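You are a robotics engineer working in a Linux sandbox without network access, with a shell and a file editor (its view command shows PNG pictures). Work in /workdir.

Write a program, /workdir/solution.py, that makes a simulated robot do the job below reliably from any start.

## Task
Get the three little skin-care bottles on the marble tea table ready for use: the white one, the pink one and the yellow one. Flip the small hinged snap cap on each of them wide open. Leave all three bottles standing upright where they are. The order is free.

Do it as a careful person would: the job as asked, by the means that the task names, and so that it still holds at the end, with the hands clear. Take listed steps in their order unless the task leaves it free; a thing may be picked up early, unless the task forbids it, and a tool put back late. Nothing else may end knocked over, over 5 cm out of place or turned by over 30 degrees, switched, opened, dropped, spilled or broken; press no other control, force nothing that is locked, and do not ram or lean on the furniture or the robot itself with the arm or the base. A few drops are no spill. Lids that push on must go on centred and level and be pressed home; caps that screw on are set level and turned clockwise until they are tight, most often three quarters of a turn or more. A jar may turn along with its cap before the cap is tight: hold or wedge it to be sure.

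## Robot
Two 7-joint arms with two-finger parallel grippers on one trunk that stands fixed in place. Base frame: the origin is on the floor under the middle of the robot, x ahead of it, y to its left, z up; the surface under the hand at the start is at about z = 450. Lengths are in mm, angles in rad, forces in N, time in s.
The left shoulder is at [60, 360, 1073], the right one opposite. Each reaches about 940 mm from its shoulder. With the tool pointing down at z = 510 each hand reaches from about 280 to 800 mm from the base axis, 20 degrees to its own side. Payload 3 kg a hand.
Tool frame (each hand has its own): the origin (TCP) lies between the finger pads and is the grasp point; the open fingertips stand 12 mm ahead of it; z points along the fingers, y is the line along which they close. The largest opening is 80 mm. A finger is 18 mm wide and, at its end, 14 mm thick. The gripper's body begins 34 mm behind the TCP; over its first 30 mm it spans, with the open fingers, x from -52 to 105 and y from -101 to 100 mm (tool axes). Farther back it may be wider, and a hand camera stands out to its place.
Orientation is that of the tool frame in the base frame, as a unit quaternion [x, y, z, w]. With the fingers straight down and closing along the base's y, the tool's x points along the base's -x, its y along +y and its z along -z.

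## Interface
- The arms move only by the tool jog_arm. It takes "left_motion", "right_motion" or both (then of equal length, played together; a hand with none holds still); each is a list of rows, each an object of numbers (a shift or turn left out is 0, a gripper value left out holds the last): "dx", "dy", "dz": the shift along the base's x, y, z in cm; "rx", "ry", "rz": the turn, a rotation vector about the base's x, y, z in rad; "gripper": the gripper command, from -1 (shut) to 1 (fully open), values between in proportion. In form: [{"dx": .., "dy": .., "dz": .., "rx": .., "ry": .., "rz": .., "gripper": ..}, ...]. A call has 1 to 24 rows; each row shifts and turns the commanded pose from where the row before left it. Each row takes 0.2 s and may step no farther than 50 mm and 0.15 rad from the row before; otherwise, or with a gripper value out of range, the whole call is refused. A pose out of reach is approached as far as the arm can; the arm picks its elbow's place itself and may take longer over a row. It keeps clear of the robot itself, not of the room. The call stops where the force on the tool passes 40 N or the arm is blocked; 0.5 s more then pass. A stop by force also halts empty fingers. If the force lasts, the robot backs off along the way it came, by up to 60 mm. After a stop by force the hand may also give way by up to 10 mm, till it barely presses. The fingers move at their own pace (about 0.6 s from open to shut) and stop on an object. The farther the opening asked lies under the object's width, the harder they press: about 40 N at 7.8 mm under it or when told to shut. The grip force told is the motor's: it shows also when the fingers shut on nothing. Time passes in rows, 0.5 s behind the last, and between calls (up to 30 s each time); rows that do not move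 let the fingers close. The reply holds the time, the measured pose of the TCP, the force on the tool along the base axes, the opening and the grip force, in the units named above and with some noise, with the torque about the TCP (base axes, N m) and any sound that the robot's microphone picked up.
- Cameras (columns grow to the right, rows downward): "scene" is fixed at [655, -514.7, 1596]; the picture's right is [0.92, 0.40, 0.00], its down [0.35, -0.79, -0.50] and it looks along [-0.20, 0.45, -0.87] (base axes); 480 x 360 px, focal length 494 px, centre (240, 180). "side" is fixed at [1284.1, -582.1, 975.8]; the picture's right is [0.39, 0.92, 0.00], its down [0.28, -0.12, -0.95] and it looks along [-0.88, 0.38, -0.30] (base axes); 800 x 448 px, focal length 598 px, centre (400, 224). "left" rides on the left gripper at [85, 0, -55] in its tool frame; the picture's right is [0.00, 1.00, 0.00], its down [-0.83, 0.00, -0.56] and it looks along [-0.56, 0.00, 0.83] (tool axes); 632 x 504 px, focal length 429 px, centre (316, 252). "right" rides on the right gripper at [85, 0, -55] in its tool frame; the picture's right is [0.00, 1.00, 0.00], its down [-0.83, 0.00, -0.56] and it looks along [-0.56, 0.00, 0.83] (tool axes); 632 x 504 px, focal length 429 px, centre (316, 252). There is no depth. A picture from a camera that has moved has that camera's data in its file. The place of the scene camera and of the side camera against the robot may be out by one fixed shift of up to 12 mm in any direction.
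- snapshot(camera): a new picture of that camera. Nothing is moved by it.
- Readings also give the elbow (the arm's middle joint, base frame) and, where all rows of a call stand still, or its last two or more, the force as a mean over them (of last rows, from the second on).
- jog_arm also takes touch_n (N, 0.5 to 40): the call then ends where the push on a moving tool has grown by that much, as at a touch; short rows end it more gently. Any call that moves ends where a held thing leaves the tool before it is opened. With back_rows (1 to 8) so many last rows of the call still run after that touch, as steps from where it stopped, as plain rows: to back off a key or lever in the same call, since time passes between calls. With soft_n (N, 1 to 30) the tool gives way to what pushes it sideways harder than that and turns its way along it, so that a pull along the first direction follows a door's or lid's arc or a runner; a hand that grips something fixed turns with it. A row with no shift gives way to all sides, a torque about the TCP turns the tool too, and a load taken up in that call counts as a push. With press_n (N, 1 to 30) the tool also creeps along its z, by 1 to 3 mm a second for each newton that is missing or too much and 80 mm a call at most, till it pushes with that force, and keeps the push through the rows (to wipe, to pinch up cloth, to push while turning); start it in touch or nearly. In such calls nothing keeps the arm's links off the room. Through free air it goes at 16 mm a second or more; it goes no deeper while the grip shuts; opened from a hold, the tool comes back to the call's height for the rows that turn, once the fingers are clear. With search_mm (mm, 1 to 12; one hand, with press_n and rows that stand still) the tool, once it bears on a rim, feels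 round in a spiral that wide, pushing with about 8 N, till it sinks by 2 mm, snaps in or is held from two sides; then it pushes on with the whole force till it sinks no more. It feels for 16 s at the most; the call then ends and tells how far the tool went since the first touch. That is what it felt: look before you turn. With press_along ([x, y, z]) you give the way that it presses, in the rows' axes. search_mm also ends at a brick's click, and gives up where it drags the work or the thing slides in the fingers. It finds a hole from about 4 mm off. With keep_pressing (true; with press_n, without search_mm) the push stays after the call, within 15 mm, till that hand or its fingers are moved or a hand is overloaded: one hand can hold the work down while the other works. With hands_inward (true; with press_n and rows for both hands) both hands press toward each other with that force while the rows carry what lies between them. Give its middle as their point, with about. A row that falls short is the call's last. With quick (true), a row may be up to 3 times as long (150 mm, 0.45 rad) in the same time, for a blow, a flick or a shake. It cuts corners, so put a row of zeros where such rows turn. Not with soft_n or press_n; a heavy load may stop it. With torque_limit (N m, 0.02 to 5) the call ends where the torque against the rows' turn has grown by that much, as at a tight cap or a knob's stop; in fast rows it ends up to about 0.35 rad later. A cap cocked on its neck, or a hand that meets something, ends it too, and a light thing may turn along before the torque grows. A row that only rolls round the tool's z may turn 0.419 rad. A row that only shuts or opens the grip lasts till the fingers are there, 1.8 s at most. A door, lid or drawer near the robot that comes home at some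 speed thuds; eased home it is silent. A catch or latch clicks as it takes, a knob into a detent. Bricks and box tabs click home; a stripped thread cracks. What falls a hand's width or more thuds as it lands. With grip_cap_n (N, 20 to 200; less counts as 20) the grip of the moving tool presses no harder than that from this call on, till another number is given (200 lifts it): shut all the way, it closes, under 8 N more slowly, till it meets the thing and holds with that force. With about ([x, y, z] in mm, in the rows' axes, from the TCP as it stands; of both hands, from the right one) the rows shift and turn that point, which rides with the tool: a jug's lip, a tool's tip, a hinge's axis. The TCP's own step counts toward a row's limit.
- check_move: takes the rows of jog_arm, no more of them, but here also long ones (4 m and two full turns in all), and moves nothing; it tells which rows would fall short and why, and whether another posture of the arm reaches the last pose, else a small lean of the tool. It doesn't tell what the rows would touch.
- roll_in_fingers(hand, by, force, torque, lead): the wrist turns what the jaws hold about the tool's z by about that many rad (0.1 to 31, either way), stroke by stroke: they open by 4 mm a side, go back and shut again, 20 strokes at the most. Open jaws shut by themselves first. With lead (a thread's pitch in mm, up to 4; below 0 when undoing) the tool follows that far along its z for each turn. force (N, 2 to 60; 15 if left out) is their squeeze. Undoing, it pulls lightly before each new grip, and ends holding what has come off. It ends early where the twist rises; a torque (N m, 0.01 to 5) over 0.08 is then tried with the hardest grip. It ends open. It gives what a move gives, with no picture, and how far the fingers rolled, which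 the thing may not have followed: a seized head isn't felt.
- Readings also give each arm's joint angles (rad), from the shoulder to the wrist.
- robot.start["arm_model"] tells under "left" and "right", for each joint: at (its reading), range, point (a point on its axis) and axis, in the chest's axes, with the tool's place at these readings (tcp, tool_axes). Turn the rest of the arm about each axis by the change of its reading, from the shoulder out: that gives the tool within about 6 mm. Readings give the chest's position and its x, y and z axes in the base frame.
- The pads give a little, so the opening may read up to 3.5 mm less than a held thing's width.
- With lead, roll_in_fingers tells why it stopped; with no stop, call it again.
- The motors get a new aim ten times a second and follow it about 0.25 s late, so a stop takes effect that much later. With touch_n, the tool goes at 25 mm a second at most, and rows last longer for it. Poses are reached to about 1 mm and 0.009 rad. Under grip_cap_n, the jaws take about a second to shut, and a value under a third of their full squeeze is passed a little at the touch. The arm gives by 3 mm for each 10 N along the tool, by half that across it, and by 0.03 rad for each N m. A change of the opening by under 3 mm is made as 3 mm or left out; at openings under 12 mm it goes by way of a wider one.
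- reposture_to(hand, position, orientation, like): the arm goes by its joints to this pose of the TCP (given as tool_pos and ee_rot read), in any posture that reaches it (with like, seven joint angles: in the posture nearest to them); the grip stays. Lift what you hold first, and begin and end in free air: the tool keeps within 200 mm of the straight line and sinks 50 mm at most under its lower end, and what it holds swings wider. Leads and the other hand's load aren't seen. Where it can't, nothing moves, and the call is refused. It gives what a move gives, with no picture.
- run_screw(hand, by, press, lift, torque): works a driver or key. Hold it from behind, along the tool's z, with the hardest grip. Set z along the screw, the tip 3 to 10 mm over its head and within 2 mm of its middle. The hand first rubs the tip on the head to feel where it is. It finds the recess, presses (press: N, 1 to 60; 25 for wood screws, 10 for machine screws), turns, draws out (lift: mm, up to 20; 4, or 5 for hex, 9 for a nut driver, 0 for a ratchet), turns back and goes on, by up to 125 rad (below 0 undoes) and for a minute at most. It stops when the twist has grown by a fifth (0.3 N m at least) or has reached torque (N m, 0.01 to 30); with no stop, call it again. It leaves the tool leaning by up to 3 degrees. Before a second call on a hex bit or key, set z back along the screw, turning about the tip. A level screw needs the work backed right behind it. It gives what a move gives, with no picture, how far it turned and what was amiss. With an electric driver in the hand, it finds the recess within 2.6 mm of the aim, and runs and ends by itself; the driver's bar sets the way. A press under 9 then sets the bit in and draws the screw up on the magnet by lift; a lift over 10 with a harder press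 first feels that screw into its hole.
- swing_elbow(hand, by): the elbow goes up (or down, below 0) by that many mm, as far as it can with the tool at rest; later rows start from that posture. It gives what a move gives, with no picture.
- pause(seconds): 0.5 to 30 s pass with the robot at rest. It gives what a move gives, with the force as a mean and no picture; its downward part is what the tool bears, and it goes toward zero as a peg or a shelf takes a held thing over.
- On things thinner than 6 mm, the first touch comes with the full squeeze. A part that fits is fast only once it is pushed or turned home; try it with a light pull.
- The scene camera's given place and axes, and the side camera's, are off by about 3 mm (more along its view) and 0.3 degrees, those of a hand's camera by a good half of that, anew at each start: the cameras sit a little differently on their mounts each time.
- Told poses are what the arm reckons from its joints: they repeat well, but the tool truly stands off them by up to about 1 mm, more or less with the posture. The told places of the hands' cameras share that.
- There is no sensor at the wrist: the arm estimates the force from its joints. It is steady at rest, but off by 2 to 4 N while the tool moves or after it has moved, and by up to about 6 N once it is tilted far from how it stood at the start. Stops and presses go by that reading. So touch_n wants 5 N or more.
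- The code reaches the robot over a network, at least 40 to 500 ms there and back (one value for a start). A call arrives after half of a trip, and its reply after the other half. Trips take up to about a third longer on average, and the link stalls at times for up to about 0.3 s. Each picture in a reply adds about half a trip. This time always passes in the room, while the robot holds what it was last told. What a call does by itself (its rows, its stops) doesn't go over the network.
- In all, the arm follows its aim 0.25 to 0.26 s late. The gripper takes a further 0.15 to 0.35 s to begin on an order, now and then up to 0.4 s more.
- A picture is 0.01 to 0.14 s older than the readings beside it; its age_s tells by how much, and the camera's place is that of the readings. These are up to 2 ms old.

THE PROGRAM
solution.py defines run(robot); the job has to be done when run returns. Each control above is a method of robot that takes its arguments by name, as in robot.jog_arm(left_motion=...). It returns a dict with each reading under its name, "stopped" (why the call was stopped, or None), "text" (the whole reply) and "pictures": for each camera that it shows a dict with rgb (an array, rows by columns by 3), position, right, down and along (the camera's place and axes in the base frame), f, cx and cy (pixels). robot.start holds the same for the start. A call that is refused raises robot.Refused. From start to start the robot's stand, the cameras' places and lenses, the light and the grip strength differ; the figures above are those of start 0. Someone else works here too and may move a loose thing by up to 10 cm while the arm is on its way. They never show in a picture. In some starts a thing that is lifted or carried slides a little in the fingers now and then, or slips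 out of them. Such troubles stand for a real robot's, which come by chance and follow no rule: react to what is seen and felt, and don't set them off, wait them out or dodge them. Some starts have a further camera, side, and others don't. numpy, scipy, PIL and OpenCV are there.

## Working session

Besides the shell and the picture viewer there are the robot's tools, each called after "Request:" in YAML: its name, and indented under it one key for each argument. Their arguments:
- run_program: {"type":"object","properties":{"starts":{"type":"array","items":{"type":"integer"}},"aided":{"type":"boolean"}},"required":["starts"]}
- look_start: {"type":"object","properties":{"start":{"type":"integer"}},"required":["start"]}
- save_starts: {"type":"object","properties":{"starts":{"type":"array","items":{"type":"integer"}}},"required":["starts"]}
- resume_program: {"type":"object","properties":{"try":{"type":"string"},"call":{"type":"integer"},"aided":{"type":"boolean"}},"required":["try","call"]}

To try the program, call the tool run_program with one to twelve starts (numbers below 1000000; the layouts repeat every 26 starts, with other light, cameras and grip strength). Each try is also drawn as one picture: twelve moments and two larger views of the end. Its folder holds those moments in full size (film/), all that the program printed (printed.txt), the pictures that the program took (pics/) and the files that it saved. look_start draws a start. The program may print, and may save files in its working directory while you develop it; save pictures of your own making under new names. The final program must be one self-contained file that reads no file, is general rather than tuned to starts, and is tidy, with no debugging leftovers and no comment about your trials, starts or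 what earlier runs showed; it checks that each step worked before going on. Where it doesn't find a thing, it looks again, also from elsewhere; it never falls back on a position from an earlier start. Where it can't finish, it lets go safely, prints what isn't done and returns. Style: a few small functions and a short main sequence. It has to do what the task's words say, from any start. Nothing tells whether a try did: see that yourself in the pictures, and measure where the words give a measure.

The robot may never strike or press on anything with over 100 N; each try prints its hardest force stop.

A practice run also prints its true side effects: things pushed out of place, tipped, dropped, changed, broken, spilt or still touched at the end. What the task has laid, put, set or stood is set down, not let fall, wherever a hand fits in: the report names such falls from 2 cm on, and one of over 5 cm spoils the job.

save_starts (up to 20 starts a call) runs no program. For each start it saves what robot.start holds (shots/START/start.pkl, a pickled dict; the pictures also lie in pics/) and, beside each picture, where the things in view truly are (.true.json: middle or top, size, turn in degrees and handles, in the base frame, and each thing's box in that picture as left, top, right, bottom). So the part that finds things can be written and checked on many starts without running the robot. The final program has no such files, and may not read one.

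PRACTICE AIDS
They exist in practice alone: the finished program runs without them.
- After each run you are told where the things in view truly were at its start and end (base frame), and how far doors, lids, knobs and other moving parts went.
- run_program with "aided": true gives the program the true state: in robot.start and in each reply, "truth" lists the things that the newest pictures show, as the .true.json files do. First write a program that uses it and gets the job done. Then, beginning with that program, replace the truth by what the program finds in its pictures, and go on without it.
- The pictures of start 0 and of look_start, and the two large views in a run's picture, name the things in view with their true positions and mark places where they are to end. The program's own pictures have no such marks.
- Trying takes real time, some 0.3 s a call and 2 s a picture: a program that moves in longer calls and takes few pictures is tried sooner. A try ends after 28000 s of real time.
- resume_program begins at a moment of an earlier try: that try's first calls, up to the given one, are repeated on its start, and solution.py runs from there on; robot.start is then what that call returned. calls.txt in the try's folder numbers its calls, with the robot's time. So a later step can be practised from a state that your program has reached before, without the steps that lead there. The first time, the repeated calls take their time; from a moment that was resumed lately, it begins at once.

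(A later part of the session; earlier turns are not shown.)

Request:
run_program:
  starts: [1,2,3,4]
  aided: true

```text
start 1: the program ran to its end; ended at 143 s after 108 calls; force stops 0; side effects: none; picture: runs/011_start1/film.png
truly, at the start (base frame, mm): hand gel bottle lid middle [715.0, -89.0, 593.0], turned to -0.0 degrees (shut 0.0, open 150.0); face lotion bottle lid middle [429.0, 20.0, 593.0], turned to -0.0 degrees (shut 0.0, open 150.0); baby oil bottle lid middle [449.0, 220.0, 583.0], turned to -0.0 degrees (shut 0.0, open 150.0); remote control middle [641.0, -243.0, 565.0], turned 145.0 degrees; snack tub middle [680.0, -270.0, 530.0], turned 145.0 degrees; baby oil bottle middle [450.0, 220.0, 514.0], turned -90.0 degrees; hand gel bottle middle [715.0, -90.0, 519.0], turned 145.0 degrees; fruit bowl middle [395.0, -280.0, 509.0], turned 145.0 degrees; snack tub middle [665.0, -485.0, 618.0], turned 145.0 degrees; mandarin middle [415.0, -240.0, 477.0], turned -80.0 degrees; mandarin middle [421.0, -316.0, 477.0], turned -130.0 degrees; face lotion bottle middle [430.0, 20.0, 519.0], turned -90.0 degrees; food tub lid middle [665.0, -485.0, 542.0], turned 145.0 degrees; mandarin middle [353.0, -285.0, 477.0], turned -180.0 degrees
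truly, at the end (base frame, mm): hand gel bottle lid middle [705.0, -104.0, 606.0], turned to 77.6 degrees (shut 0.0, open 150.0); face lotion bottle lid middle [439.0, 20.0, 606.0], turned to 55.2 degrees (shut 0.0, open 150.0); baby oil bottle lid middle [460.0, 220.0, 596.0], turned to 62.4 degrees (shut 0.0, open 150.0); hand gel bottle middle [716.0, -89.0, 519.0], turned 145.0 degrees; remote control middle [641.0, -243.0, 565.0], turned 145.0 degrees; snack tub middle [680.0, -270.0, 530.0], turned 145.0 degrees; kitchen roll middle [970.0, 100.0, 580.0], turned -180.0 degrees; face lotion bottle middle [428.0, 20.0, 519.0], turned -90.0 degrees; snack tub middle [665.0, -485.0, 618.0], turned 145.0 degrees; mandarin middle [415.0, -240.0, 477.0], turned -80.0 degrees
truly, parts that move: hand gel bottle lid turns from 0 (shut) to 150 (open) degrees: -0 at the start, -0 to 77.6 on the way, 77.6 at the end; face lotion bottle lid turns from 0 (shut) to 150 (open) degrees: -0 at the start, -0 to 58.8 on the way, 55.2 at the end; baby oil bottle lid turns from 0 (shut) to 150 (open) degrees: -0 at the start, -0 to 62.5 on the way, 62.4 at the end
  pink ease t 80.3 [432.7  20.7 606.7] F [-4.3  1.4  3.8] M [-0.02, -0.31, 0.12] w 35.2 27.0 lid 15.1 [447.0, 21.0, 589.0] bot [430.0, 21.0, 519.0] -90.0 tilt 1
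   pink open t 81.8 [432.   19.6 604.7] F [-3.1  0.   0.3] M [0.12, -0.28, 0.03] w 60.3 0.2 lid 28.9 [445.0, 20.0, 589.0] bot [428.0, 20.0, 519.0] -90.0 tilt 0
   pink ajar t 84.2 [425.3  20.4 650.7] F [-2.2  0.7 -0.1] M [-0.08, -0.19, -0.02] w 56.4 0.2 lid 28.9 [445.0, 20.0, 589.0] bot [428.0, 20.0, 519.0] -90.0 tilt 0
         th   41.0   59.2   77.3   95.5  113.7
        lid   32.0   41.3   55.7   58.8   48.8
       tilt    0.0    2.0    3.0    5.0   10.0
MOVED face lotion bottle [441.0, 20.0, 521.0] [428.0, 20.0, 519.0] -90.0 -90.0 pink end
   pink end t 96.9 [424.8  19.5 759.7] F [-2.   1.6 -0.9] M [-0.14, -0.1, -0.09] w 80.0 0.1 lid 55.2 [445.0, 20.0, 589.0] bot [428.0, 20.0, 519.0] -90.0 tilt 0
RESULT pink (55.2, 0)
   white shut t 106.4 [716.4 -86.  599.8] F [-2.   0.2  1.6] M [0.07, -0.02, 0.22] w 35.2 27.0 lid -0.0 [706.0, -103.0, 589.0] bot [715.0, -90.0, 519.0] 145.0 tilt 0
          M   73.7 -181.8   26.4   60.7   58.8  142.1   87.3   66.8   92.9  318.0   12.7   43.9
         Ff   -4.4   -2.9   -3.2   -3.6   -1.8   -1.6   -1.9   -2.6   -2.9   -0.9   -3.3   -2.6
          N   10.1   14.7    9.4   12.7   10.7   13.6   10.4   11.6   10.6   11.4   10.4   14.5
       sink   -0.7   -0.1   -0.4   -0.4   -0.3   -0.4   -0.5   -0.5   -0.5   -0.7   -0.6   -0.8
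        lid    1.2    4.1    5.8    7.6    9.9   11.8   13.9   15.8   17.8   19.8   21.9   23.6
       tilt    0.0    1.0    0.0    0.0    1.0    1.0    0.0    0.0    1.0    0.0    0.0    0.0
   white ease t 123.9 [713.  -91.4 606.6] F [-3.   0.6  2.6] M [0.0, -0.31, 0.04] w 35.2 27.2 lid 23.6 [706.0, -103.0, 589.0] bot [715.0, -89.0, 519.0] 145.0 tilt 0
   white open t 125.5 [712.1 -92.2 605.4] F [-2.9 -0.6  1.1] M [-0.04, -0.25, 0.12] w 60.3 0.0 lid 23.3 [706.0, -103.0, 588.0] bot [716.0, -89.0, 519.0] 145.0 tilt 0
   white ajar t 128.0 [717.3 -86.8 649.5] F [-0.4 -0.5 -0.4] M [0.2, 0.16, 0.08] w 56.1 0.1 lid 23.3 [706.0, -103.0, 588.0] bot [716.0, -89.0, 519.0] 145.0 tilt 0
         th   29.0   37.5   46.0   54.5   63.0   71.5   80.0
        lid   23.3   28.0   38.3   50.0   58.9   67.7   77.3
       tilt    0.0    0.0    0.0    0.0    0.0    0.0    0.0
   white end t 143.3 [717.1 -87.  759.7] F [-1.7  0.9  0.4] M [0.03, -0.07, 0.18] w 80.0 0.0 lid 77.6 [706.0, -103.0, 588.0] bot [716.0, -89.0, 519.0] 145.0 tilt 0
RESULT white (77.6, 0)

start 2: the program ran to its end; ended at 135 s after 111 calls; force stops 0; side effects: none; picture: runs/011_start2/film.png
truly, at the start (base frame, mm): hand gel bottle lid middle [715.0, -139.0, 593.0], turned to -0.0 degrees (shut 0.0, open 150.0); face lotion bottle lid middle [429.0, -30.0, 593.0], turned to -0.0 degrees (shut 0.0, open 150.0); baby oil bottle lid middle [449.0, 170.0, 583.0], turned to -0.0 degrees (shut 0.0, open 150.0); remote control middle [641.0, -293.0, 565.0], turned 145.0 degrees; baby oil bottle middle [450.0, 170.0, 514.0], turned -90.0 degrees; snack tub middle [680.0, -320.0, 530.0], turned 145.0 degrees; fruit bowl middle [395.0, -330.0, 509.0], turned 145.0 degrees; snack tub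 middle [665.0, -535.0, 618.0], turned 145.0 degrees; mandarin middle [415.0, -290.0, 477.0], turned -80.0 degrees; mandarin middle [421.0, -366.0, 477.0], turned -130.0 degrees; hand gel bottle middle [715.0, -140.0, 519.0], turned 145.0 degrees; food tub lid middle [665.0, -535.0, 542.0], turned 145.0 degrees; face lotion bottle middle [430.0, -30.0, 519.0], turned -90.0 degrees; food tub middle [665.0, -535.0, 497.0], turned 145.0 degrees
truly, at the end (base frame, mm): hand gel bottle lid middle [704.0, -156.0, 606.0], turned to 86.4 degrees (shut 0.0, open 150.0); face lotion bottle lid middle [441.0, -30.0, 606.0], turned to 59.3 degrees (shut 0.0, open 150.0); baby oil bottle lid middle [484.0, 170.0, 583.0], turned to 150.0 degrees (shut 0.0, open 150.0); hand gel bottle middle [715.0, -140.0, 519.0], turned 145.0 degrees; remote control middle [641.0, -293.0, 565.0], turned 145.0 degrees; snack tub middle [680.0, -320.0, 530.0], turned 145.0 degrees; kitchen roll middle [970.0, 50.0, 580.0], turned -180.0 degrees; face lotion bottle middle [430.0, -30.0, 519.0], turned -90.0 degrees; snack tub middle [665.0, -535.0, 618.0], turned 145.0 degrees
truly, parts that move: hand gel bottle lid turns from 0 (shut) to 150 (open) degrees: -0 at the start, -0 to 86.4 on the way, 86.4 at the end; face lotion bottle lid turns from 0 (shut) to 150 (open) degrees: -0 at the start, -0 to 62.9 on the way, 59.3 at the end; baby oil bottle lid turns from 0 (shut) to 150 (open) degrees: -0 at the start, -0 to 150 on the way, 150 at the end
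.0, -30.0, 589.0] bot [429.0, -30.0, 519.0] -90.0 tilt 0
   pink open t 76.6 [432.1 -30.8 606.1] F [ 1.4 -0.6  1. ] M [-0.14, 0.03, 0.02] w 59.9 0.1 lid 24.0 [446.0, -30.0, 589.0] bot [430.0, -30.0, 519.0] -90.0 tilt 0
   pink ajar t 78.9 [426.6 -30.5 650.3] F [ 1.3 -0.7  0.1] M [0.02, 0.13, 0.04] w 55.7 0.0 lid 24.0 [446.0, -30.0, 589.0] bot [430.0, -30.0, 519.0] -90.0 tilt 0
         th   36.6   55.5   74.4   93.3  112.2
        lid   29.7   40.7   52.2   62.9   50.7
       tilt    0.0    1.0    3.0    4.0   10.0
MOVED face lotion bottle [442.0, -30.0, 521.0] [429.0, -30.0, 519.0] -90.0 -90.0 pink end
   pink end t 89.7 [425.7 -30.3 760.7] F [0.4 1.3 0.5] M [-0.24, 0.02, -0.12] w 79.8 0.1 lid 59.3 [446.0, -30.0, 589.0] bot [430.0, -30.0, 519.0] -90.0 tilt 0
RESULT pink (59.3, 0)
OFF right [0.5 1.2 2.2] 0.007 [ 0.524  1.044 -0.168  1.421 -0.283  0.778  1.22 ]
   white shut t 99.9 [ 716.8 -137.5  597.5] F [-0.5  1.4  0.5] M [-0.16, 0.05, 0.05] w 35.0 36.9 lid -0.0 [706.0, -153.0, 589.0] bot [715.0, -140.0, 519.0] 145.0 tilt 0
          M  319.0 -132.4   81.3   95.4 -160.8 -172.3  -11.6   20.6   64.2  238.8 -130.2   41.5
         Ff   -3.4   -2.1   -2.8   -1.4   -2.2   -3.6   -1.3   -3.4   -2.3   -1.3   -3.6   -0.9
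          N   13.1   10.8   12.6   11.8   13.5   14.5   11.7   14.1   13.2   10.6   13.0   13.2
       sink   -0.3    0.1   -0.0   -0.3    0.2    0.0   -0.4   -0.3   -0.3   -0.4   -0.5   -0.5
        lid    1.0    4.7    6.1    7.8    9.9   11.9   13.6   15.7   17.7   19.7   21.9   23.7
       tilt    0.0    1.0    1.0    0.0    1.0    0.0    0.0    0.0    0.0    0.0    0.0    0.0
   white ease t 115.9 [ 713.5 -142.1  604.6] F [1.7 0.6 4.7] M [-0.46, 0.04, -0.08] w 35.0 36.8 lid 23.4 [706.0, -154.0, 589.0] bot [715.0, -140.0, 519.0] 145.0 tilt 0
   white open t 117.5 [ 713.  -143.3  602.5] F [ 0.8  1.5 -0.2] M [-0.34, -0.08, -0.06] w 59.9 0.0 lid 23.2 [706.0, -153.0, 588.0] bot [716.0, -140.0, 519.0] 145.0 tilt 0
   white ajar t 120.6 [ 717.5 -137.   650.8] F [0.6 1.3 1.1] M [-0.25, -0.06, -0.05] w 56.0 0.1 lid 23.2 [706.0, -153.0, 588.0] bot [716.0, -140.0, 519.0] 145.0 tilt 0
         th   28.9   37.4   45.9   54.4   63.0   71.5   80.0
        lid   23.2   26.6   33.6   37.1   39.8   45.8   50.7
       tilt    0.0    0.0    1.0    2.0    3.0    3.0    4.0
   white end t 134.9 [ 716.4 -136.   759.7] F [ 1.7  0.3 -0.3] M [-0.15, 0.03, -0.26] w 80.1 0.0 lid 86.4 [706.0, -153.0, 588.0] bot [715.0, -140.0, 519.0] 145.0 tilt 0
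RESULT white (86.4, 0)

start 3: the program ran to its end; ended at 124 s after 92 calls; force stops 0; side effects: none; picture: runs/011_start3/film.png
truly, at the start (base frame, mm): hand gel bottle lid middle [715.0, -190.0, 593.0], turned to -0.0 degrees (shut 0.0, open 150.0); face lotion bottle lid middle [429.0, -80.0, 593.0], turned to -0.0 degrees (shut 0.0, open 150.0); baby oil bottle lid middle [449.0, 120.0, 583.0], turned to -0.0 degrees (shut 0.0, open 150.0); remote control middle [641.0, -343.0, 565.0], turned 145.0 degrees; snack tub middle [680.0, -370.0, 530.0], turned 145.0 degrees; snack tub middle [665.0, -585.0, 618.0], turned 145.0 degrees; fruit bowl middle [395.0, -380.0, 509.0], turned 145.0 degrees; mandarin middle [415.0, -340.0, 477.0], turned -80.0 degrees; food tub lid middle [665.0, -585.0, 542.0], turned 145.0 degrees; hand gel bottle middle [715.0, -190.0, 519.0], turned 145.0 degrees; mandarin middle [421.0, -416.0, 477.0], turned -130.0 degrees; mandarin middle [353.0, -385.0, 477.0], turned 180.0 degrees; food tub middle [665.0, -585.0, 497.0], turned 145.0 degrees; baby oil bottle middle [450.0, 120.0, 514.0], turned -90.0 degrees; face lotion bottle middle [430.0, -80.0, 519.0], turned -90.0 degrees
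truly, at the end (base frame, mm): hand gel bottle lid middle [715.0, -190.0, 593.0], turned to -0.0 degrees (shut 0.0, open 150.0); face lotion bottle lid middle [428.0, -81.0, 605.0], turned to 53.5 degrees (shut 0.0, open 150.0); baby oil bottle lid middle [462.0, 120.0, 596.0], turned to 63.1 degrees (shut 0.0, open 150.0); face lotion bottle middle [418.0, -81.0, 519.0], turned -89.0 degrees; remote control middle [641.0, -343.0, 565.0], turned 145.0 degrees; hand gel bottle middle [715.0, -190.0, 519.0], turned 145.0 degrees; snack tub middle [680.0, -370.0, 530.0], turned 145.0 degrees; mandarin middle [415.0, -340.0, 477.0], turned -80.0 degrees; baby oil bottle middle [449.0, 120.0, 514.0], turned -90.0 degrees; fruit bowl middle [395.0, -380.0, 509.0], turned 145.0 degrees; mandarin middle [421.0, -416.0, 477.0], turned -130.0 degrees; mandarin middle [353.0, -385.0, 477.0], turned 180.0 degrees
truly, parts that move: hand gel bottle lid turns from 0 (shut) to 150 (open) degrees: -0 at the start, -0 to -0 on the way, -0 at the end; face lotion bottle lid turns from 0 (shut) to 150 (open) degrees: -0 at the start, -0 to 55.2 on the way, 53.5 at the end; baby oil bottle lid turns from 0 (shut) to 150 (open) degrees: -0 at the start, -0 to 63.1 on the way, 63.1 at the end
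-81.0, 519.0] -90.0 tilt 0
         th   41.0   59.2   77.3   95.5  113.7
        lid   30.4   40.0   50.4   55.2   49.1
       tilt    0.0    2.0    4.0    6.0   11.0
MOVED face lotion bottle [431.0, -81.0, 521.0] [418.0, -81.0, 519.0] -90.0 -89.0 pink end
   pink end t 100.0 [426.  -80.7 759.3] F [ 2.  -0.2 -1.1] M [-0.04, -0.03, -0.07] w 79.9 0.1 lid 53.5 [434.0, -81.0, 589.0] bot [418.0, -81.0, 519.0] -89.0 tilt 0
RESULT pink (53.5, 0)
OFF right [-89.1  45.1 -60.3] 1.055 [ 1.169  0.794 -0.759  1.937 -2.386 -0.576  2.068]
OFF right [-87.8  43.7 -59.7] 1.029 [ 1.173  0.792 -0.766  1.944 -2.375 -0.571  2.082]
OFF right [-234.6   74.5   75.4] 1.524 [ 1.161  0.815 -0.782  1.939 -2.33  -0.567  2.091]
OFF right [-229.4   72.1   73.9] 1.49 [ 1.171  0.836 -0.808  1.936 -2.292 -0.572  2.093]
OFF right [-223.9   69.1  133.3] 1.452 [ 1.162  0.85  -0.81   1.936 -2.257 -0.559  2.093]
OFF right [-214.5   65.2  126.4] 1.388 [ 1.175  0.894 -0.848  1.927 -2.182 -0.565  2.093]
OFF right [-206.7   59.1  163.1] 1.335 [ 1.159  0.916 -0.853  1.929 -2.126 -0.552  2.089]
OFF right [-202.3   57.8  159.3] 1.307 [ 1.18   0.955 -0.89   1.923 -2.066 -0.574  2.077]
   white shut t 111.3 [ 513.3 -128.9  758.9] F [ 0.8 -0.9 -1.7] M [0.15, -0.01, -0.05] w 0.0 32.3 lid -0.0 [705.0, -204.0, 588.0] bot [715.0, -190.0, 519.0] 145.0 tilt 0
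          M  138.4
         Ff    0.5
          N    0.1
       sink  -14.1
        lid   -0.0
       tilt    0.0
   white ease t 116.7 [ 512.6 -129.4  691.6] F [-0.3 -1.5 -1.7] M [-0.04, -0.16, 0.0] w 0.0 32.8 lid -0.0 [705.0, -204.0, 588.0] bot [715.0, -190.0, 519.0] 145.0 tilt 0
   white open t 118.4 [ 512.6 -129.4  691.6] F [-0.3 -1.3 -1.6] M [-0.06, -0.17, 0.01] w 59.9 0.1 lid -0.0 [705.0, -204.0, 588.0] bot [715.0, -190.0, 519.0] 145.0 tilt 0
OFF right [-181.1   49.7   62.9] 1.167 [ 1.148  1.105 -0.897  1.871 -1.857 -0.571  2.073]
OFF right [-178.8   48.6   62. ] 1.15 [ 1.143  1.105 -0.895  1.873 -1.847 -0.562  2.079]
   white ajar t 121.3 [ 537.  -138.   711.7] F [ 1.3 -0.4 -0.2] M [-0.09, -0.1, -0.07] w 55.9 0.0 lid -0.0 [705.0, -204.0, 588.0] bot [715.0, -190.0, 519.0] 145.0 tilt 0
OFF right [-177.6   47.3  -48. ] 1.134 [ 1.14   1.101 -0.894  1.878 -1.836 -0.555  2.077]
OFF right [-175.1   46.3  -47.1] 1.12 [ 1.148  1.114 -0.911  1.88  -1.808 -0.571  2.073]
   white end t 123.5 [ 540.7 -140.3  712.6] F [ 1.3  1.5 -2.2] M [-0.15, 0.01, -0.04] w 55.9 0.0 lid -0.0 [705.0, -204.0, 588.0] bot [715.0, -190.0, 519.0] 145.0 tilt 0
RESULT white (-0.0, 0)

start 4: the program ran to its end; ended at 152 s after 110 calls; force stops 0; side effects: none; picture: runs/011_start4/film.png
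truly, at the start (base frame, mm): hand gel bottle lid middle [715.0, -89.0, 593.0], turned to -0.0 degrees (shut 0.0, open 150.0); face lotion bottle lid middle [429.0, 20.0, 593.0], turned to -0.0 degrees (shut 0.0, open 150.0); baby oil bottle lid middle [449.0, 220.0, 583.0], turned to -0.0 degrees (shut 0.0, open 150.0); baby oil bottle middle [450.0, 220.0, 514.0], turned -90.0 degrees; remote control middle [641.0, -243.0, 565.0], turned 145.0 degrees; fruit bowl middle [395.0, -280.0, 509.0], turned 145.0 degrees; mandarin middle [415.0, -240.0, 477.0], turned -80.0 degrees; face lotion bottle middle [430.0, 20.0, 519.0], turned -90.0 degrees; snack tub middle [680.0, -270.0, 530.0], turned 145.0 degrees; mandarin middle [421.0, -316.0, 477.0], turned -130.0 degrees; hand gel bottle middle [715.0, -90.0, 519.0], turned 145.0 degrees; mandarin middle [353.0, -285.0, 477.0], turned -180.0 degrees; snack tub middle [665.0, -485.0, 618.0], turned 145.0 degrees; wipes pack middle [900.0, 400.0, 487.0], turned 180.0 degrees
truly, at the end (base frame, mm): hand gel bottle lid middle [704.0, -106.0, 606.0], turned to 84.6 degrees (shut 0.0, open 150.0); face lotion bottle lid middle [463.0, 20.0, 593.0], turned to 148.8 degrees (shut 0.0, open 150.0); baby oil bottle lid middle [461.0, 220.0, 596.0], turned to 55.5 degrees (shut 0.0, open 150.0); hand gel bottle middle [716.0, -90.0, 519.0], turned 145.0 degrees; remote control middle [641.0, -243.0, 565.0], turned 145.0 degrees; snack tub middle [680.0, -270.0, 530.0], turned 145.0 degrees; kitchen roll middle [970.0, 100.0, 580.0], turned -180.0 degrees; face lotion bottle middle [429.0, 20.0, 519.0], turned -90.0 degrees; snack tub middle [665.0, -485.0, 618.0], turned 145.0 degrees; mandarin middle [415.0, -240.0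, 477.0], turned -80.0 degrees
truly, parts that move: hand gel bottle lid turns from 0 (shut) to 150 (open) degrees: -0 at the start, -0 to 84.6 on the way, 84.6 at the end; face lotion bottle lid turns from 0 (shut) to 150 (open) degrees: -0 at the start, -0 to 148.8 on the way, 148.8 at the end; baby oil bottle lid turns from 0 (shut) to 150 (open) degrees: -0 at the start, -0 to 55.5 on the way, 55.5 at the end
1.0, 589.0] bot [429.0, 20.0, 519.0] -90.0 tilt 0
   pink open t 84.8 [432.7  19.5 607.1] F [ 0.1  1.6 -0.9] M [0.01, 0.14, 0.05] w 59.7 0.0 lid 25.0 [446.0, 20.0, 589.0] bot [429.0, 20.0, 519.0] -90.0 tilt 0
   pink ajar t 87.1 [425.3  20.2 648.1] F [ 0.7  0.6 -1.3] M [0.06, 0.11, 0.15] w 55.8 0.0 lid 25.0 [446.0, 20.0, 589.0] bot [429.0, 20.0, 519.0] -90.0 tilt 0
OFF right [-0.8  0.6 -2.6] 0.004 [ 0.756  0.941 -0.084  1.97  -1.082  0.101  0.209]
         th   37.5   56.2   75.0   93.8  112.5  131.2  150.0
        lid   27.6   42.3   76.1   94.2  113.1  130.7  148.6
       tilt    0.0    2.0    0.0    0.0    0.0    0.0    0.0
   pink end t 103.3 [425.4  19.1 760.6] F [ 0.8  0.9 -0.3] M [0.21, 0.07, 0.05] w 79.8 0.0 lid 148.8 [446.0, 20.0, 589.0] bot [429.0, 20.0, 519.0] -90.0 tilt 0
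RESULT pink (148.8, 0)
   white shut t 113.9 [716.7 -87.7 600.2] F [ 1.3  1.9 -1.5] M [0.03, 0.34, 0.11] w 35.1 41.3 lid 0.0 [705.0, -104.0, 589.0] bot [715.0, -90.0, 519.0] 145.0 tilt 0
          M  223.7 -339.0 -310.9 -550.2 -438.3 -392.3 -396.0 -367.0 -333.9 -359.4 -286.1 -352.5
         Ff   -3.9   -3.4   -2.8   -6.2   -4.6   -5.3   -5.9   -5.4   -4.3   -5.0   -5.4   -6.0
          N   13.7   17.7   15.5   17.6   12.9   13.9   14.6   12.4   14.3   14.4   16.3   15.5
       sink   -0.4   -0.1   -0.4    0.1   -0.4   -0.2   -0.1   -0.4   -0.5   -0.4   -0.5   -0.7
        lid    0.5    5.3    6.7    8.8   10.9   12.9   15.0   16.8   18.9   21.2   22.6   24.8
       tilt    0.0    1.0    0.0    0.0    0.0    0.0    0.0    0.0    0.0    1.0    0.0    0.0
   white ease t 131.8 [713.8 -92.8 607. ] F [1.4 0.3 3.2] M [0.16, 0.03, 0.04] w 34.8 40.1 lid 24.8 [706.0, -104.0, 589.0] bot [716.0, -90.0, 519.0] 145.0 tilt 0
   white open t 133.7 [713.8 -93.  607. ] F [ 0.9 -0.2 -2.1] M [0.27, 0.0, 0.04] w 60.0 0.0 lid 24.7 [706.0, -103.0, 588.0] bot [716.0, -90.0, 519.0] 145.0 tilt 0
OFF right [-0.6 -0.5 -2.8] 0.003 [ 0.496  1.18  -0.126  1.515 -0.19   0.182  1.272]
   white ajar t 136.2 [717.1 -86.6 650.4] F [ 1.6  0.2 -1.5] M [0.23, 0.16, 0.07] w 55.8 0.0 lid 24.7 [706.0, -103.0, 588.0] bot [716.0, -90.0, 519.0] 145.0 tilt 0
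         th   30.2   38.5   46.8   55.1   63.4   71.7   80.0
        lid   24.7   29.6   34.5   36.2   40.5   45.6   48.7
       tilt    0.0    0.0    1.0    2.0    2.0    3.0    4.0
   white end t 152.1 [716.2 -86.1 759.6] F [ 1.1  0.7 -1.4] M [0.25, 0.14, 0.02] w 79.8 0.2 lid 84.6 [706.0, -103.0, 588.0] bot [716.0, -90.0, 519.0] 145.0 tilt 0
RESULT white (84.6, 0)
```

```bash
cd /workdir; for d in $(ls -d runs/* | tail -4); do echo == $d; grep -v -e ' ease ' -e ' open ' -e ' end ' -e ' ajar ' $d/printed.txt | sed 's/ t [0-9].* w / w /'; done
```

```text
== runs/011_start1
   yellow shut w 35.0 27.6 lid 0.0 [466.0, 220.0, 579.0] bot [449.0, 220.0, 514.0] -90.0 tilt 0
          M   91.1  298.3  301.2  243.9  335.4  364.4  261.7  417.0   85.5   50.8  -94.8  -26.7
         Ff   -1.8   -3.0   -2.8   -3.2   -2.4   -2.5   -3.4   -3.8    0.5   -0.5   -0.0   -0.3
          N   10.7    9.2   14.4   13.2   12.9   12.6   12.8   12.4   17.1   13.0   13.2   12.8
       sink   -0.2   -0.6   -0.9   -1.2   -1.1   -1.2   -1.1   -1.3   -0.8   -0.7   -0.8   -1.0
        lid    0.1    0.3    0.2    0.2    0.2    0.3    0.3    1.1    5.9    8.1    9.9   11.7
       tilt    1.0    2.0    3.0    3.0    3.0    4.0    4.0    4.0    3.0    2.0    3.0    3.0
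         th   37.3   56.1   74.9   93.7  112.4
        lid   26.3   38.2   50.3   55.6   48.0
       tilt    0.0    2.0    3.0    6.0   11.0
MOVED baby oil bottle [460.0, 220.0, 517.0] [447.0, 220.0, 514.0] -90.0 -90.0 yellow end
RESULT yellow (62.4, 0)
   pink shut w 35.2 27.1 lid 0.0 [445.0, 20.0, 589.0] bot [429.0, 20.0, 519.0] -90.0 tilt 0
          M  414.0  319.7  141.2  262.5  261.1  296.9   -3.0 -142.6 -158.6  -14.3   36.0  -22.1
         Ff   -1.1   -4.0   -4.1   -3.2   -4.1   -3.4   -3.9   -0.9   -1.3   -0.9    0.2    0.2
          N    8.5   10.0   12.5   13.3   11.8   12.3   12.7   15.5   14.1   10.9   14.7   11.8
       sink   -0.2   -0.1   -0.4   -0.5   -0.5   -0.5   -0.4   -0.4   -0.4   -0.3   -0.5   -0.4
        lid    0.2    0.3    0.3    0.3    0.3    0.3    2.1    5.8    7.5    9.5   11.3   13.6
       tilt    1.0    2.0    2.0    2.0    2.0    3.0    3.0    2.0    2.0    2.0    2.0    2.0
         th   41.0   59.2   77.3   95.5  113.7
        lid   32.0   41.3   55.7   58.8   48.8
       tilt    0.0    2.0    3.0    5.0   10.0
MOVED face lotion bottle [441.0, 20.0, 521.0] [428.0, 20.0, 519.0] -90.0 -90.0 pink end
RESULT pink (55.2, 0)
   white shut w 35.2 27.0 lid -0.0 [706.0, -103.0, 589.0] bot [715.0, -90.0, 519.0] 145.0 tilt 0
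          M   73.7 -181.8   26.4   60.7   58.8  142.1   87.3   66.8   92.9  318.0   12.7   43.9
         Ff   -4.4   -2.9   -3.2   -3.6   -1.8   -1.6   -1.9   -2.6   -2.9   -0.9   -3.3   -2.6
          N   10.1   14.7    9.4   12.7   10.7   13.6   10.4   11.6   10.6   11.4   10.4   14.5
       sink   -0.7   -0.1   -0.4   -0.4   -0.3   -0.4   -0.5   -0.5   -0.5   -0.7   -0.6   -0.8
        lid    1.2    4.1    5.8    7.6    9.9   11.8   13.9   15.8   17.8   19.8   21.9   23.6
       tilt    0.0    1.0    0.0    0.0    1.0    1.0    0.0    0.0    1.0    0.0    0.0    0.0
         th   29.0   37.5   46.0   54.5   63.0   71.5   80.0
        lid   23.3   28.0   38.3   50.0   58.9   67.7   77.3
       tilt    0.0    0.0    0.0    0.0    0.0    0.0    0.0
RESULT white (77.6, 0)
== runs/011_start2
   yellow shut w 34.7 36.6 lid 0.0 [466.0, 170.0, 579.0] bot [450.0, 170.0, 514.0] -90.0 tilt 0
          M  499.5  526.0  213.7   -6.4  101.8  196.6   15.2   22.7   48.5  190.7  108.2   25.8
         Ff    0.8   -0.2    0.3    1.4    1.3    2.4    1.0    1.4    1.1    2.0    2.2    2.6
          N    8.9   12.6   17.0   13.1   13.5   11.9   14.0   12.7   13.7   14.6   16.4   15.1
       sink   -0.0   -0.2   -0.3   -0.5   -0.3   -0.4   -0.6   -0.3   -0.4   -0.4   -0.2   -0.1
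        lid    0.2    0.3    2.7    5.9    7.7    9.6   11.5   13.7   15.1   17.1   19.3   21.2
       tilt    1.0    2.0    2.0    1.0    1.0    1.0    1.0    1.0    1.0    2.0    1.0    2.0
OFF left [-1.2  0.5 -2.4] 0.002 [-0.056  0.908  0.319  2.224 -0.836  0.304 -0.574]
         th   50.3   66.9   83.5  100.1  116.8  133.4  150.0
        lid   46.2   67.5   86.1  103.2  119.5  134.8  150.0
       tilt    0.0    0.0    0.0    0.0    0.0    0.0    0.0
RESULT yellow (150.0, 0)
   pink shut w 35.0 36.8 lid 0.0 [446.0, -30.0, 589.0] bot [429.0, -30.0, 519.0] -90.0 tilt 0
          M    9.2    2.4 -189.9   -3.6   94.6  214.5 -228.5  -93.9  226.4  152.3   36.8   83.1
         Ff   -2.1   -0.8   -0.2   -0.7   -0.4    1.0   -1.9   -0.3    1.5    1.3    0.9    0.8
          N   12.1   14.5   15.9   13.5   15.3   13.6   15.6   13.8   16.8   12.5   16.9   12.9
       sink   -0.2   -0.2   -0.3   -0.3   -0.3   -0.3   -0.3   -0.2   -0.3   -0.4   -0.4   -0.3
        lid    0.4    2.4    4.8    6.7    8.5   10.8   12.5   14.5   16.8   19.1   20.5   22.6
       tilt    1.0    1.0    1.0    1.0    1.0    1.0    1.0    1.0    1.0    1.0    1.0    1.0
         th   36.6   55.5   74.4   93.3  112.2
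        lid   29.7   40.7   52.2   62.9   50.7
       tilt    0.0    1.0    3.0    4.0   10.0
MOVED face lotion bottle [442.0, -30.0, 521.0] [429.0, -30.0, 519.0] -90.0 -90.0 pink end
RESULT pink (59.3, 0)
OFF right [0.5 1.2 2.2] 0.007 [ 0.524  1.044 -0.168  1.421 -0.283  0.778  1.22 ]
   white shut w 35.0 36.9 lid -0.0 [706.0, -153.0, 589.0] bot [715.0, -140.0, 519.0] 145.0 tilt 0
          M  319.0 -132.4   81.3   95.4 -160.8 -172.3  -11.6   20.6   64.2  238.8 -130.2   41.5
         Ff   -3.4   -2.1   -2.8   -1.4   -2.2   -3.6   -1.3   -3.4   -2.3   -1.3   -3.6   -0.9
          N   13.1   10.8   12.6   11.8   13.5   14.5   11.7   14.1   13.2   10.6   13.0   13.2
       sink   -0.3    0.1   -0.0   -0.3    0.2    0.0   -0.4   -0.3   -0.3   -0.4   -0.5   -0.5
        lid    1.0    4.7    6.1    7.8    9.9   11.9   13.6   15.7   17.7   19.7   21.9   23.7
       tilt    0.0    1.0    1.0    0.0    1.0    0.0    0.0    0.0    0.0    0.0    0.0    0.0
         th   28.9   37.4   45.9   54.4   63.0   71.5   80.0
        lid   23.2   26.6   33.6   37.1   39.8   45.8   50.7
       tilt    0.0    0.0    1.0    2.0    3.0    3.0    4.0
RESULT white (86.4, 0)
== runs/011_start3
   yellow shut w 34.8 41.9 lid -0.0 [466.0, 120.0, 579.0] bot [449.0, 120.0, 514.0] -90.0 tilt 0
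          M  312.7  362.7   94.8  362.5  308.7  480.8  573.6  424.3  382.9  226.9  205.8  305.9
         Ff    0.8   -0.0    2.0    1.3    1.1    2.2    1.6    2.3    1.7    0.9    0.2    1.7
          N   13.2   14.0   16.8   12.0   11.9   13.1   12.3   17.1   14.1   18.1   15.5   14.0
       sink   -0.0    0.1    0.1    0.1    0.0   -0.1    0.3    0.3    0.3   -0.0    0.3    0.3
        lid    0.1    1.8    5.0    6.4    7.9    9.8   11.9   14.1   16.2   17.8   20.2   22.4
       tilt    1.0    1.0    1.0    1.0    1.0    1.0    1.0    1.0    1.0    2.0    1.0    1.0
         th   36.5   55.4   74.3   93.3  112.2
        lid   28.2   36.9   47.1   52.5   48.2
       tilt    0.0    2.0    4.0    7.0   11.0
MOVED baby oil bottle [462.0, 120.0, 517.0] [449.0, 120.0, 514.0] -90.0 -90.0 yellow end
RESULT yellow (63.1, 0)
   pink shut w 34.8 41.0 lid 0.0 [445.0, -80.0, 589.0] bot [428.0, -80.0, 519.0] -90.0 tilt 0
          M  390.8  268.7  770.9  634.2  356.6  -99.5 -117.1  114.0    6.1  -67.3   10.5  236.8
         Ff   -0.2   -2.4    0.4   -1.2    0.2   -0.5   -0.1    0.9    0.3   -0.5   -0.4    0.3
          N   10.7   11.6    8.5   13.1   16.1   12.5   16.0   15.7   14.3   14.2   14.4   14.2
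       sink    0.2   -0.4   -0.7   -0.9   -0.7   -0.9   -0.8   -0.9   -0.9   -1.0   -1.0   -1.3
        lid    0.1    0.2    0.2    0.3    2.8    6.3    7.9    9.8   12.1   14.1   16.1   18.0
       tilt    1.0    3.0    5.0    7.0    6.0    6.0    6.0    6.0    6.0    6.0    6.0    6.0
OFF right [-0.8 -1.3 -2. ] 0.007 [ 0.019  0.949  0.438  2.152 -0.867  0.396 -0.403]
         th   41.0   59.2   77.3   95.5  113.7
        lid   30.4   40.0   50.4   55.2   49.1
       tilt    0.0    2.0    4.0    6.0   11.0
MOVED face lotion bottle [431.0, -81.0, 521.0] [418.0, -81.0, 519.0] -90.0 -89.0 pink end
RESULT pink (53.5, 0)
OFF right [-89.1  45.1 -60.3] 1.055 [ 1.169  0.794 -0.759  1.937 -2.386 -0.576  2.068]
OFF right [-87.8  43.7 -59.7] 1.029 [ 1.173  0.792 -0.766  1.944 -2.375 -0.571  2.082]
OFF right [-234.6   74.5   75.4] 1.524 [ 1.161  0.815 -0.782  1.939 -2.33  -0.567  2.091]
OFF right [-229.4   72.1   73.9] 1.49 [ 1.171  0.836 -0.808  1.936 -2.292 -0.572  2.093]
OFF right [-223.9   69.1  133.3] 1.452 [ 1.162  0.85  -0.81   1.936 -2.257 -0.559  2.093]
OFF right [-214.5   65.2  126.4] 1.388 [ 1.175  0.894 -0.848  1.927 -2.182 -0.565  2.093]
OFF right [-206.7   59.1  163.1] 1.335 [ 1.159  0.916 -0.853  1.929 -2.126 -0.552  2.089]
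OFF right [-202.3   57.8  159.3] 1.307 [ 1.18   0.955 -0.89   1.923 -2.066 -0.574  2.077]
   white shut w 0.0 32.3 lid -0.0 [705.0, -204.0, 588.0] bot [715.0, -190.0, 519.0] 145.0 tilt 0
          M  138.4
         Ff    0.5
          N    0.1
       sink  -14.1
        lid   -0.0
       tilt    0.0
OFF right [-181.1   49.7   62.9] 1.167 [ 1.148  1.105 -0.897  1.871 -1.857 -0.571  2.073]
OFF right [-178.8   48.6   62. ] 1.15 [ 1.143  1.105 -0.895  1.873 -1.847 -0.562  2.079]
OFF right [-177.6   47.3  -48. ] 1.134 [ 1.14   1.101 -0.894  1.878 -1.836 -0.555  2.077]
OFF right [-175.1   46.3  -47.1] 1.12 [ 1.148  1.114 -0.911  1.88  -1.808 -0.571  2.073]
RESULT white (-0.0, 0)
== runs/011_start4
   yellow shut w 34.8 40.9 lid 0.0 [466.0, 220.0, 579.0] bot [450.0, 220.0, 514.0] -90.0 tilt 0
          M  243.4  436.4   37.1  194.2   42.1  -52.9   28.1  -15.5  248.8 -155.4   56.1  -48.7
         Ff   -0.8   -0.4    2.0    0.3   -0.0    0.5    0.2    1.0    1.3   -1.1    0.7    0.1
          N   15.1   14.5   15.6   14.4   16.3   14.1   14.8   15.7   12.7   14.7   14.7   13.5
       sink    0.3   -0.2   -0.1   -0.3   -0.2   -0.4   -0.4   -0.3   -0.5   -0.3   -0.3   -0.4
        lid    0.3    1.5    5.0    6.3    8.4   10.1   12.4   14.0   16.3   18.4   20.7   22.2
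       tilt    1.0    1.0    0.0    1.0    1.0    1.0    0.0    1.0    1.0    1.0    0.0    1.0
         th   36.3   55.3   74.2   93.2  112.1
        lid   29.2   37.0   47.5   54.2   46.5
       tilt    0.0    2.0    4.0    6.0   12.0
MOVED baby oil bottle [464.0, 220.0, 517.0] [450.0, 220.0, 514.0] -90.0 -90.0 yellow end
RESULT yellow (55.5, 0)
   pink shut w 34.8 40.8 lid 0.0 [446.0, 20.0, 589.0] bot [429.0, 20.0, 519.0] -90.0 tilt 0
          M  343.0  250.0 -272.1 -258.2 -126.4 -243.7 -158.0   73.7 -129.1  -17.2   16.3   28.1
         Ff   -1.5   -2.6   -0.9   -1.4   -1.3   -2.3   -1.9   -0.5   -1.0    0.0    0.1    0.4
          N    8.8   13.4   16.6   11.6   12.4   13.4   12.6   13.1   12.6   13.5   13.3   13.5
       sink   -0.1   -0.0   -0.1   -0.1   -0.0   -0.1   -0.1   -0.1   -0.2   -0.3   -0.3   -0.0
        lid    0.3    1.7    5.0    6.8    8.7   10.6   12.4   14.4   16.7   18.7   20.8   22.6
       tilt    1.0    1.0    1.0    1.0    1.0    1.0    1.0    1.0    1.0    1.0    1.0    1.0
OFF right [-0.8  0.6 -2.6] 0.004 [ 0.756  0.941 -0.084  1.97  -1.082  0.101  0.209]
         th   37.5   56.2   75.0   93.8  112.5  131.2  150.0
        lid   27.6   42.3   76.1   94.2  113.1  130.7  148.6
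       tilt    0.0    2.0    0.0    0.0    0.0    0.0    0.0
RESULT pink (148.8, 0)
   white shut w 35.1 41.3 lid 0.0 [705.0, -104.0, 589.0] bot [715.0, -90.0, 519.0] 145.0 tilt 0
          M  223.7 -339.0 -310.9 -550.2 -438.3 -392.3 -396.0 -367.0 -333.9 -359.4 -286.1 -352.5
         Ff   -3.9   -3.4   -2.8   -6.2   -4.6   -5.3   -5.9   -5.4   -4.3   -5.0   -5.4   -6.0
          N   13.7   17.7   15.5   17.6   12.9   13.9   14.6   12.4   14.3   14.4   16.3   15.5
       sink   -0.4   -0.1   -0.4    0.1   -0.4   -0.2   -0.1   -0.4   -0.5   -0.4   -0.5   -0.7
        lid    0.5    5.3    6.7    8.8   10.9   12.9   15.0   16.8   18.9   21.2   22.6   24.8
       tilt    0.0    1.0    0.0    0.0    0.0    0.0    0.0    0.0    0.0    1.0    0.0    0.0
OFF right [-0.6 -0.5 -2.8] 0.003 [ 0.496  1.18  -0.126  1.515 -0.19   0.182  1.272]
         th   30.2   38.5   46.8   55.1   63.4   71.7   80.0
        lid   24.7   29.6   34.5   36.2   40.5   45.6   48.7
       tilt    0.0    0.0    1.0    2.0    2.0    3.0    4.0
RESULT white (84.6, 0)
```

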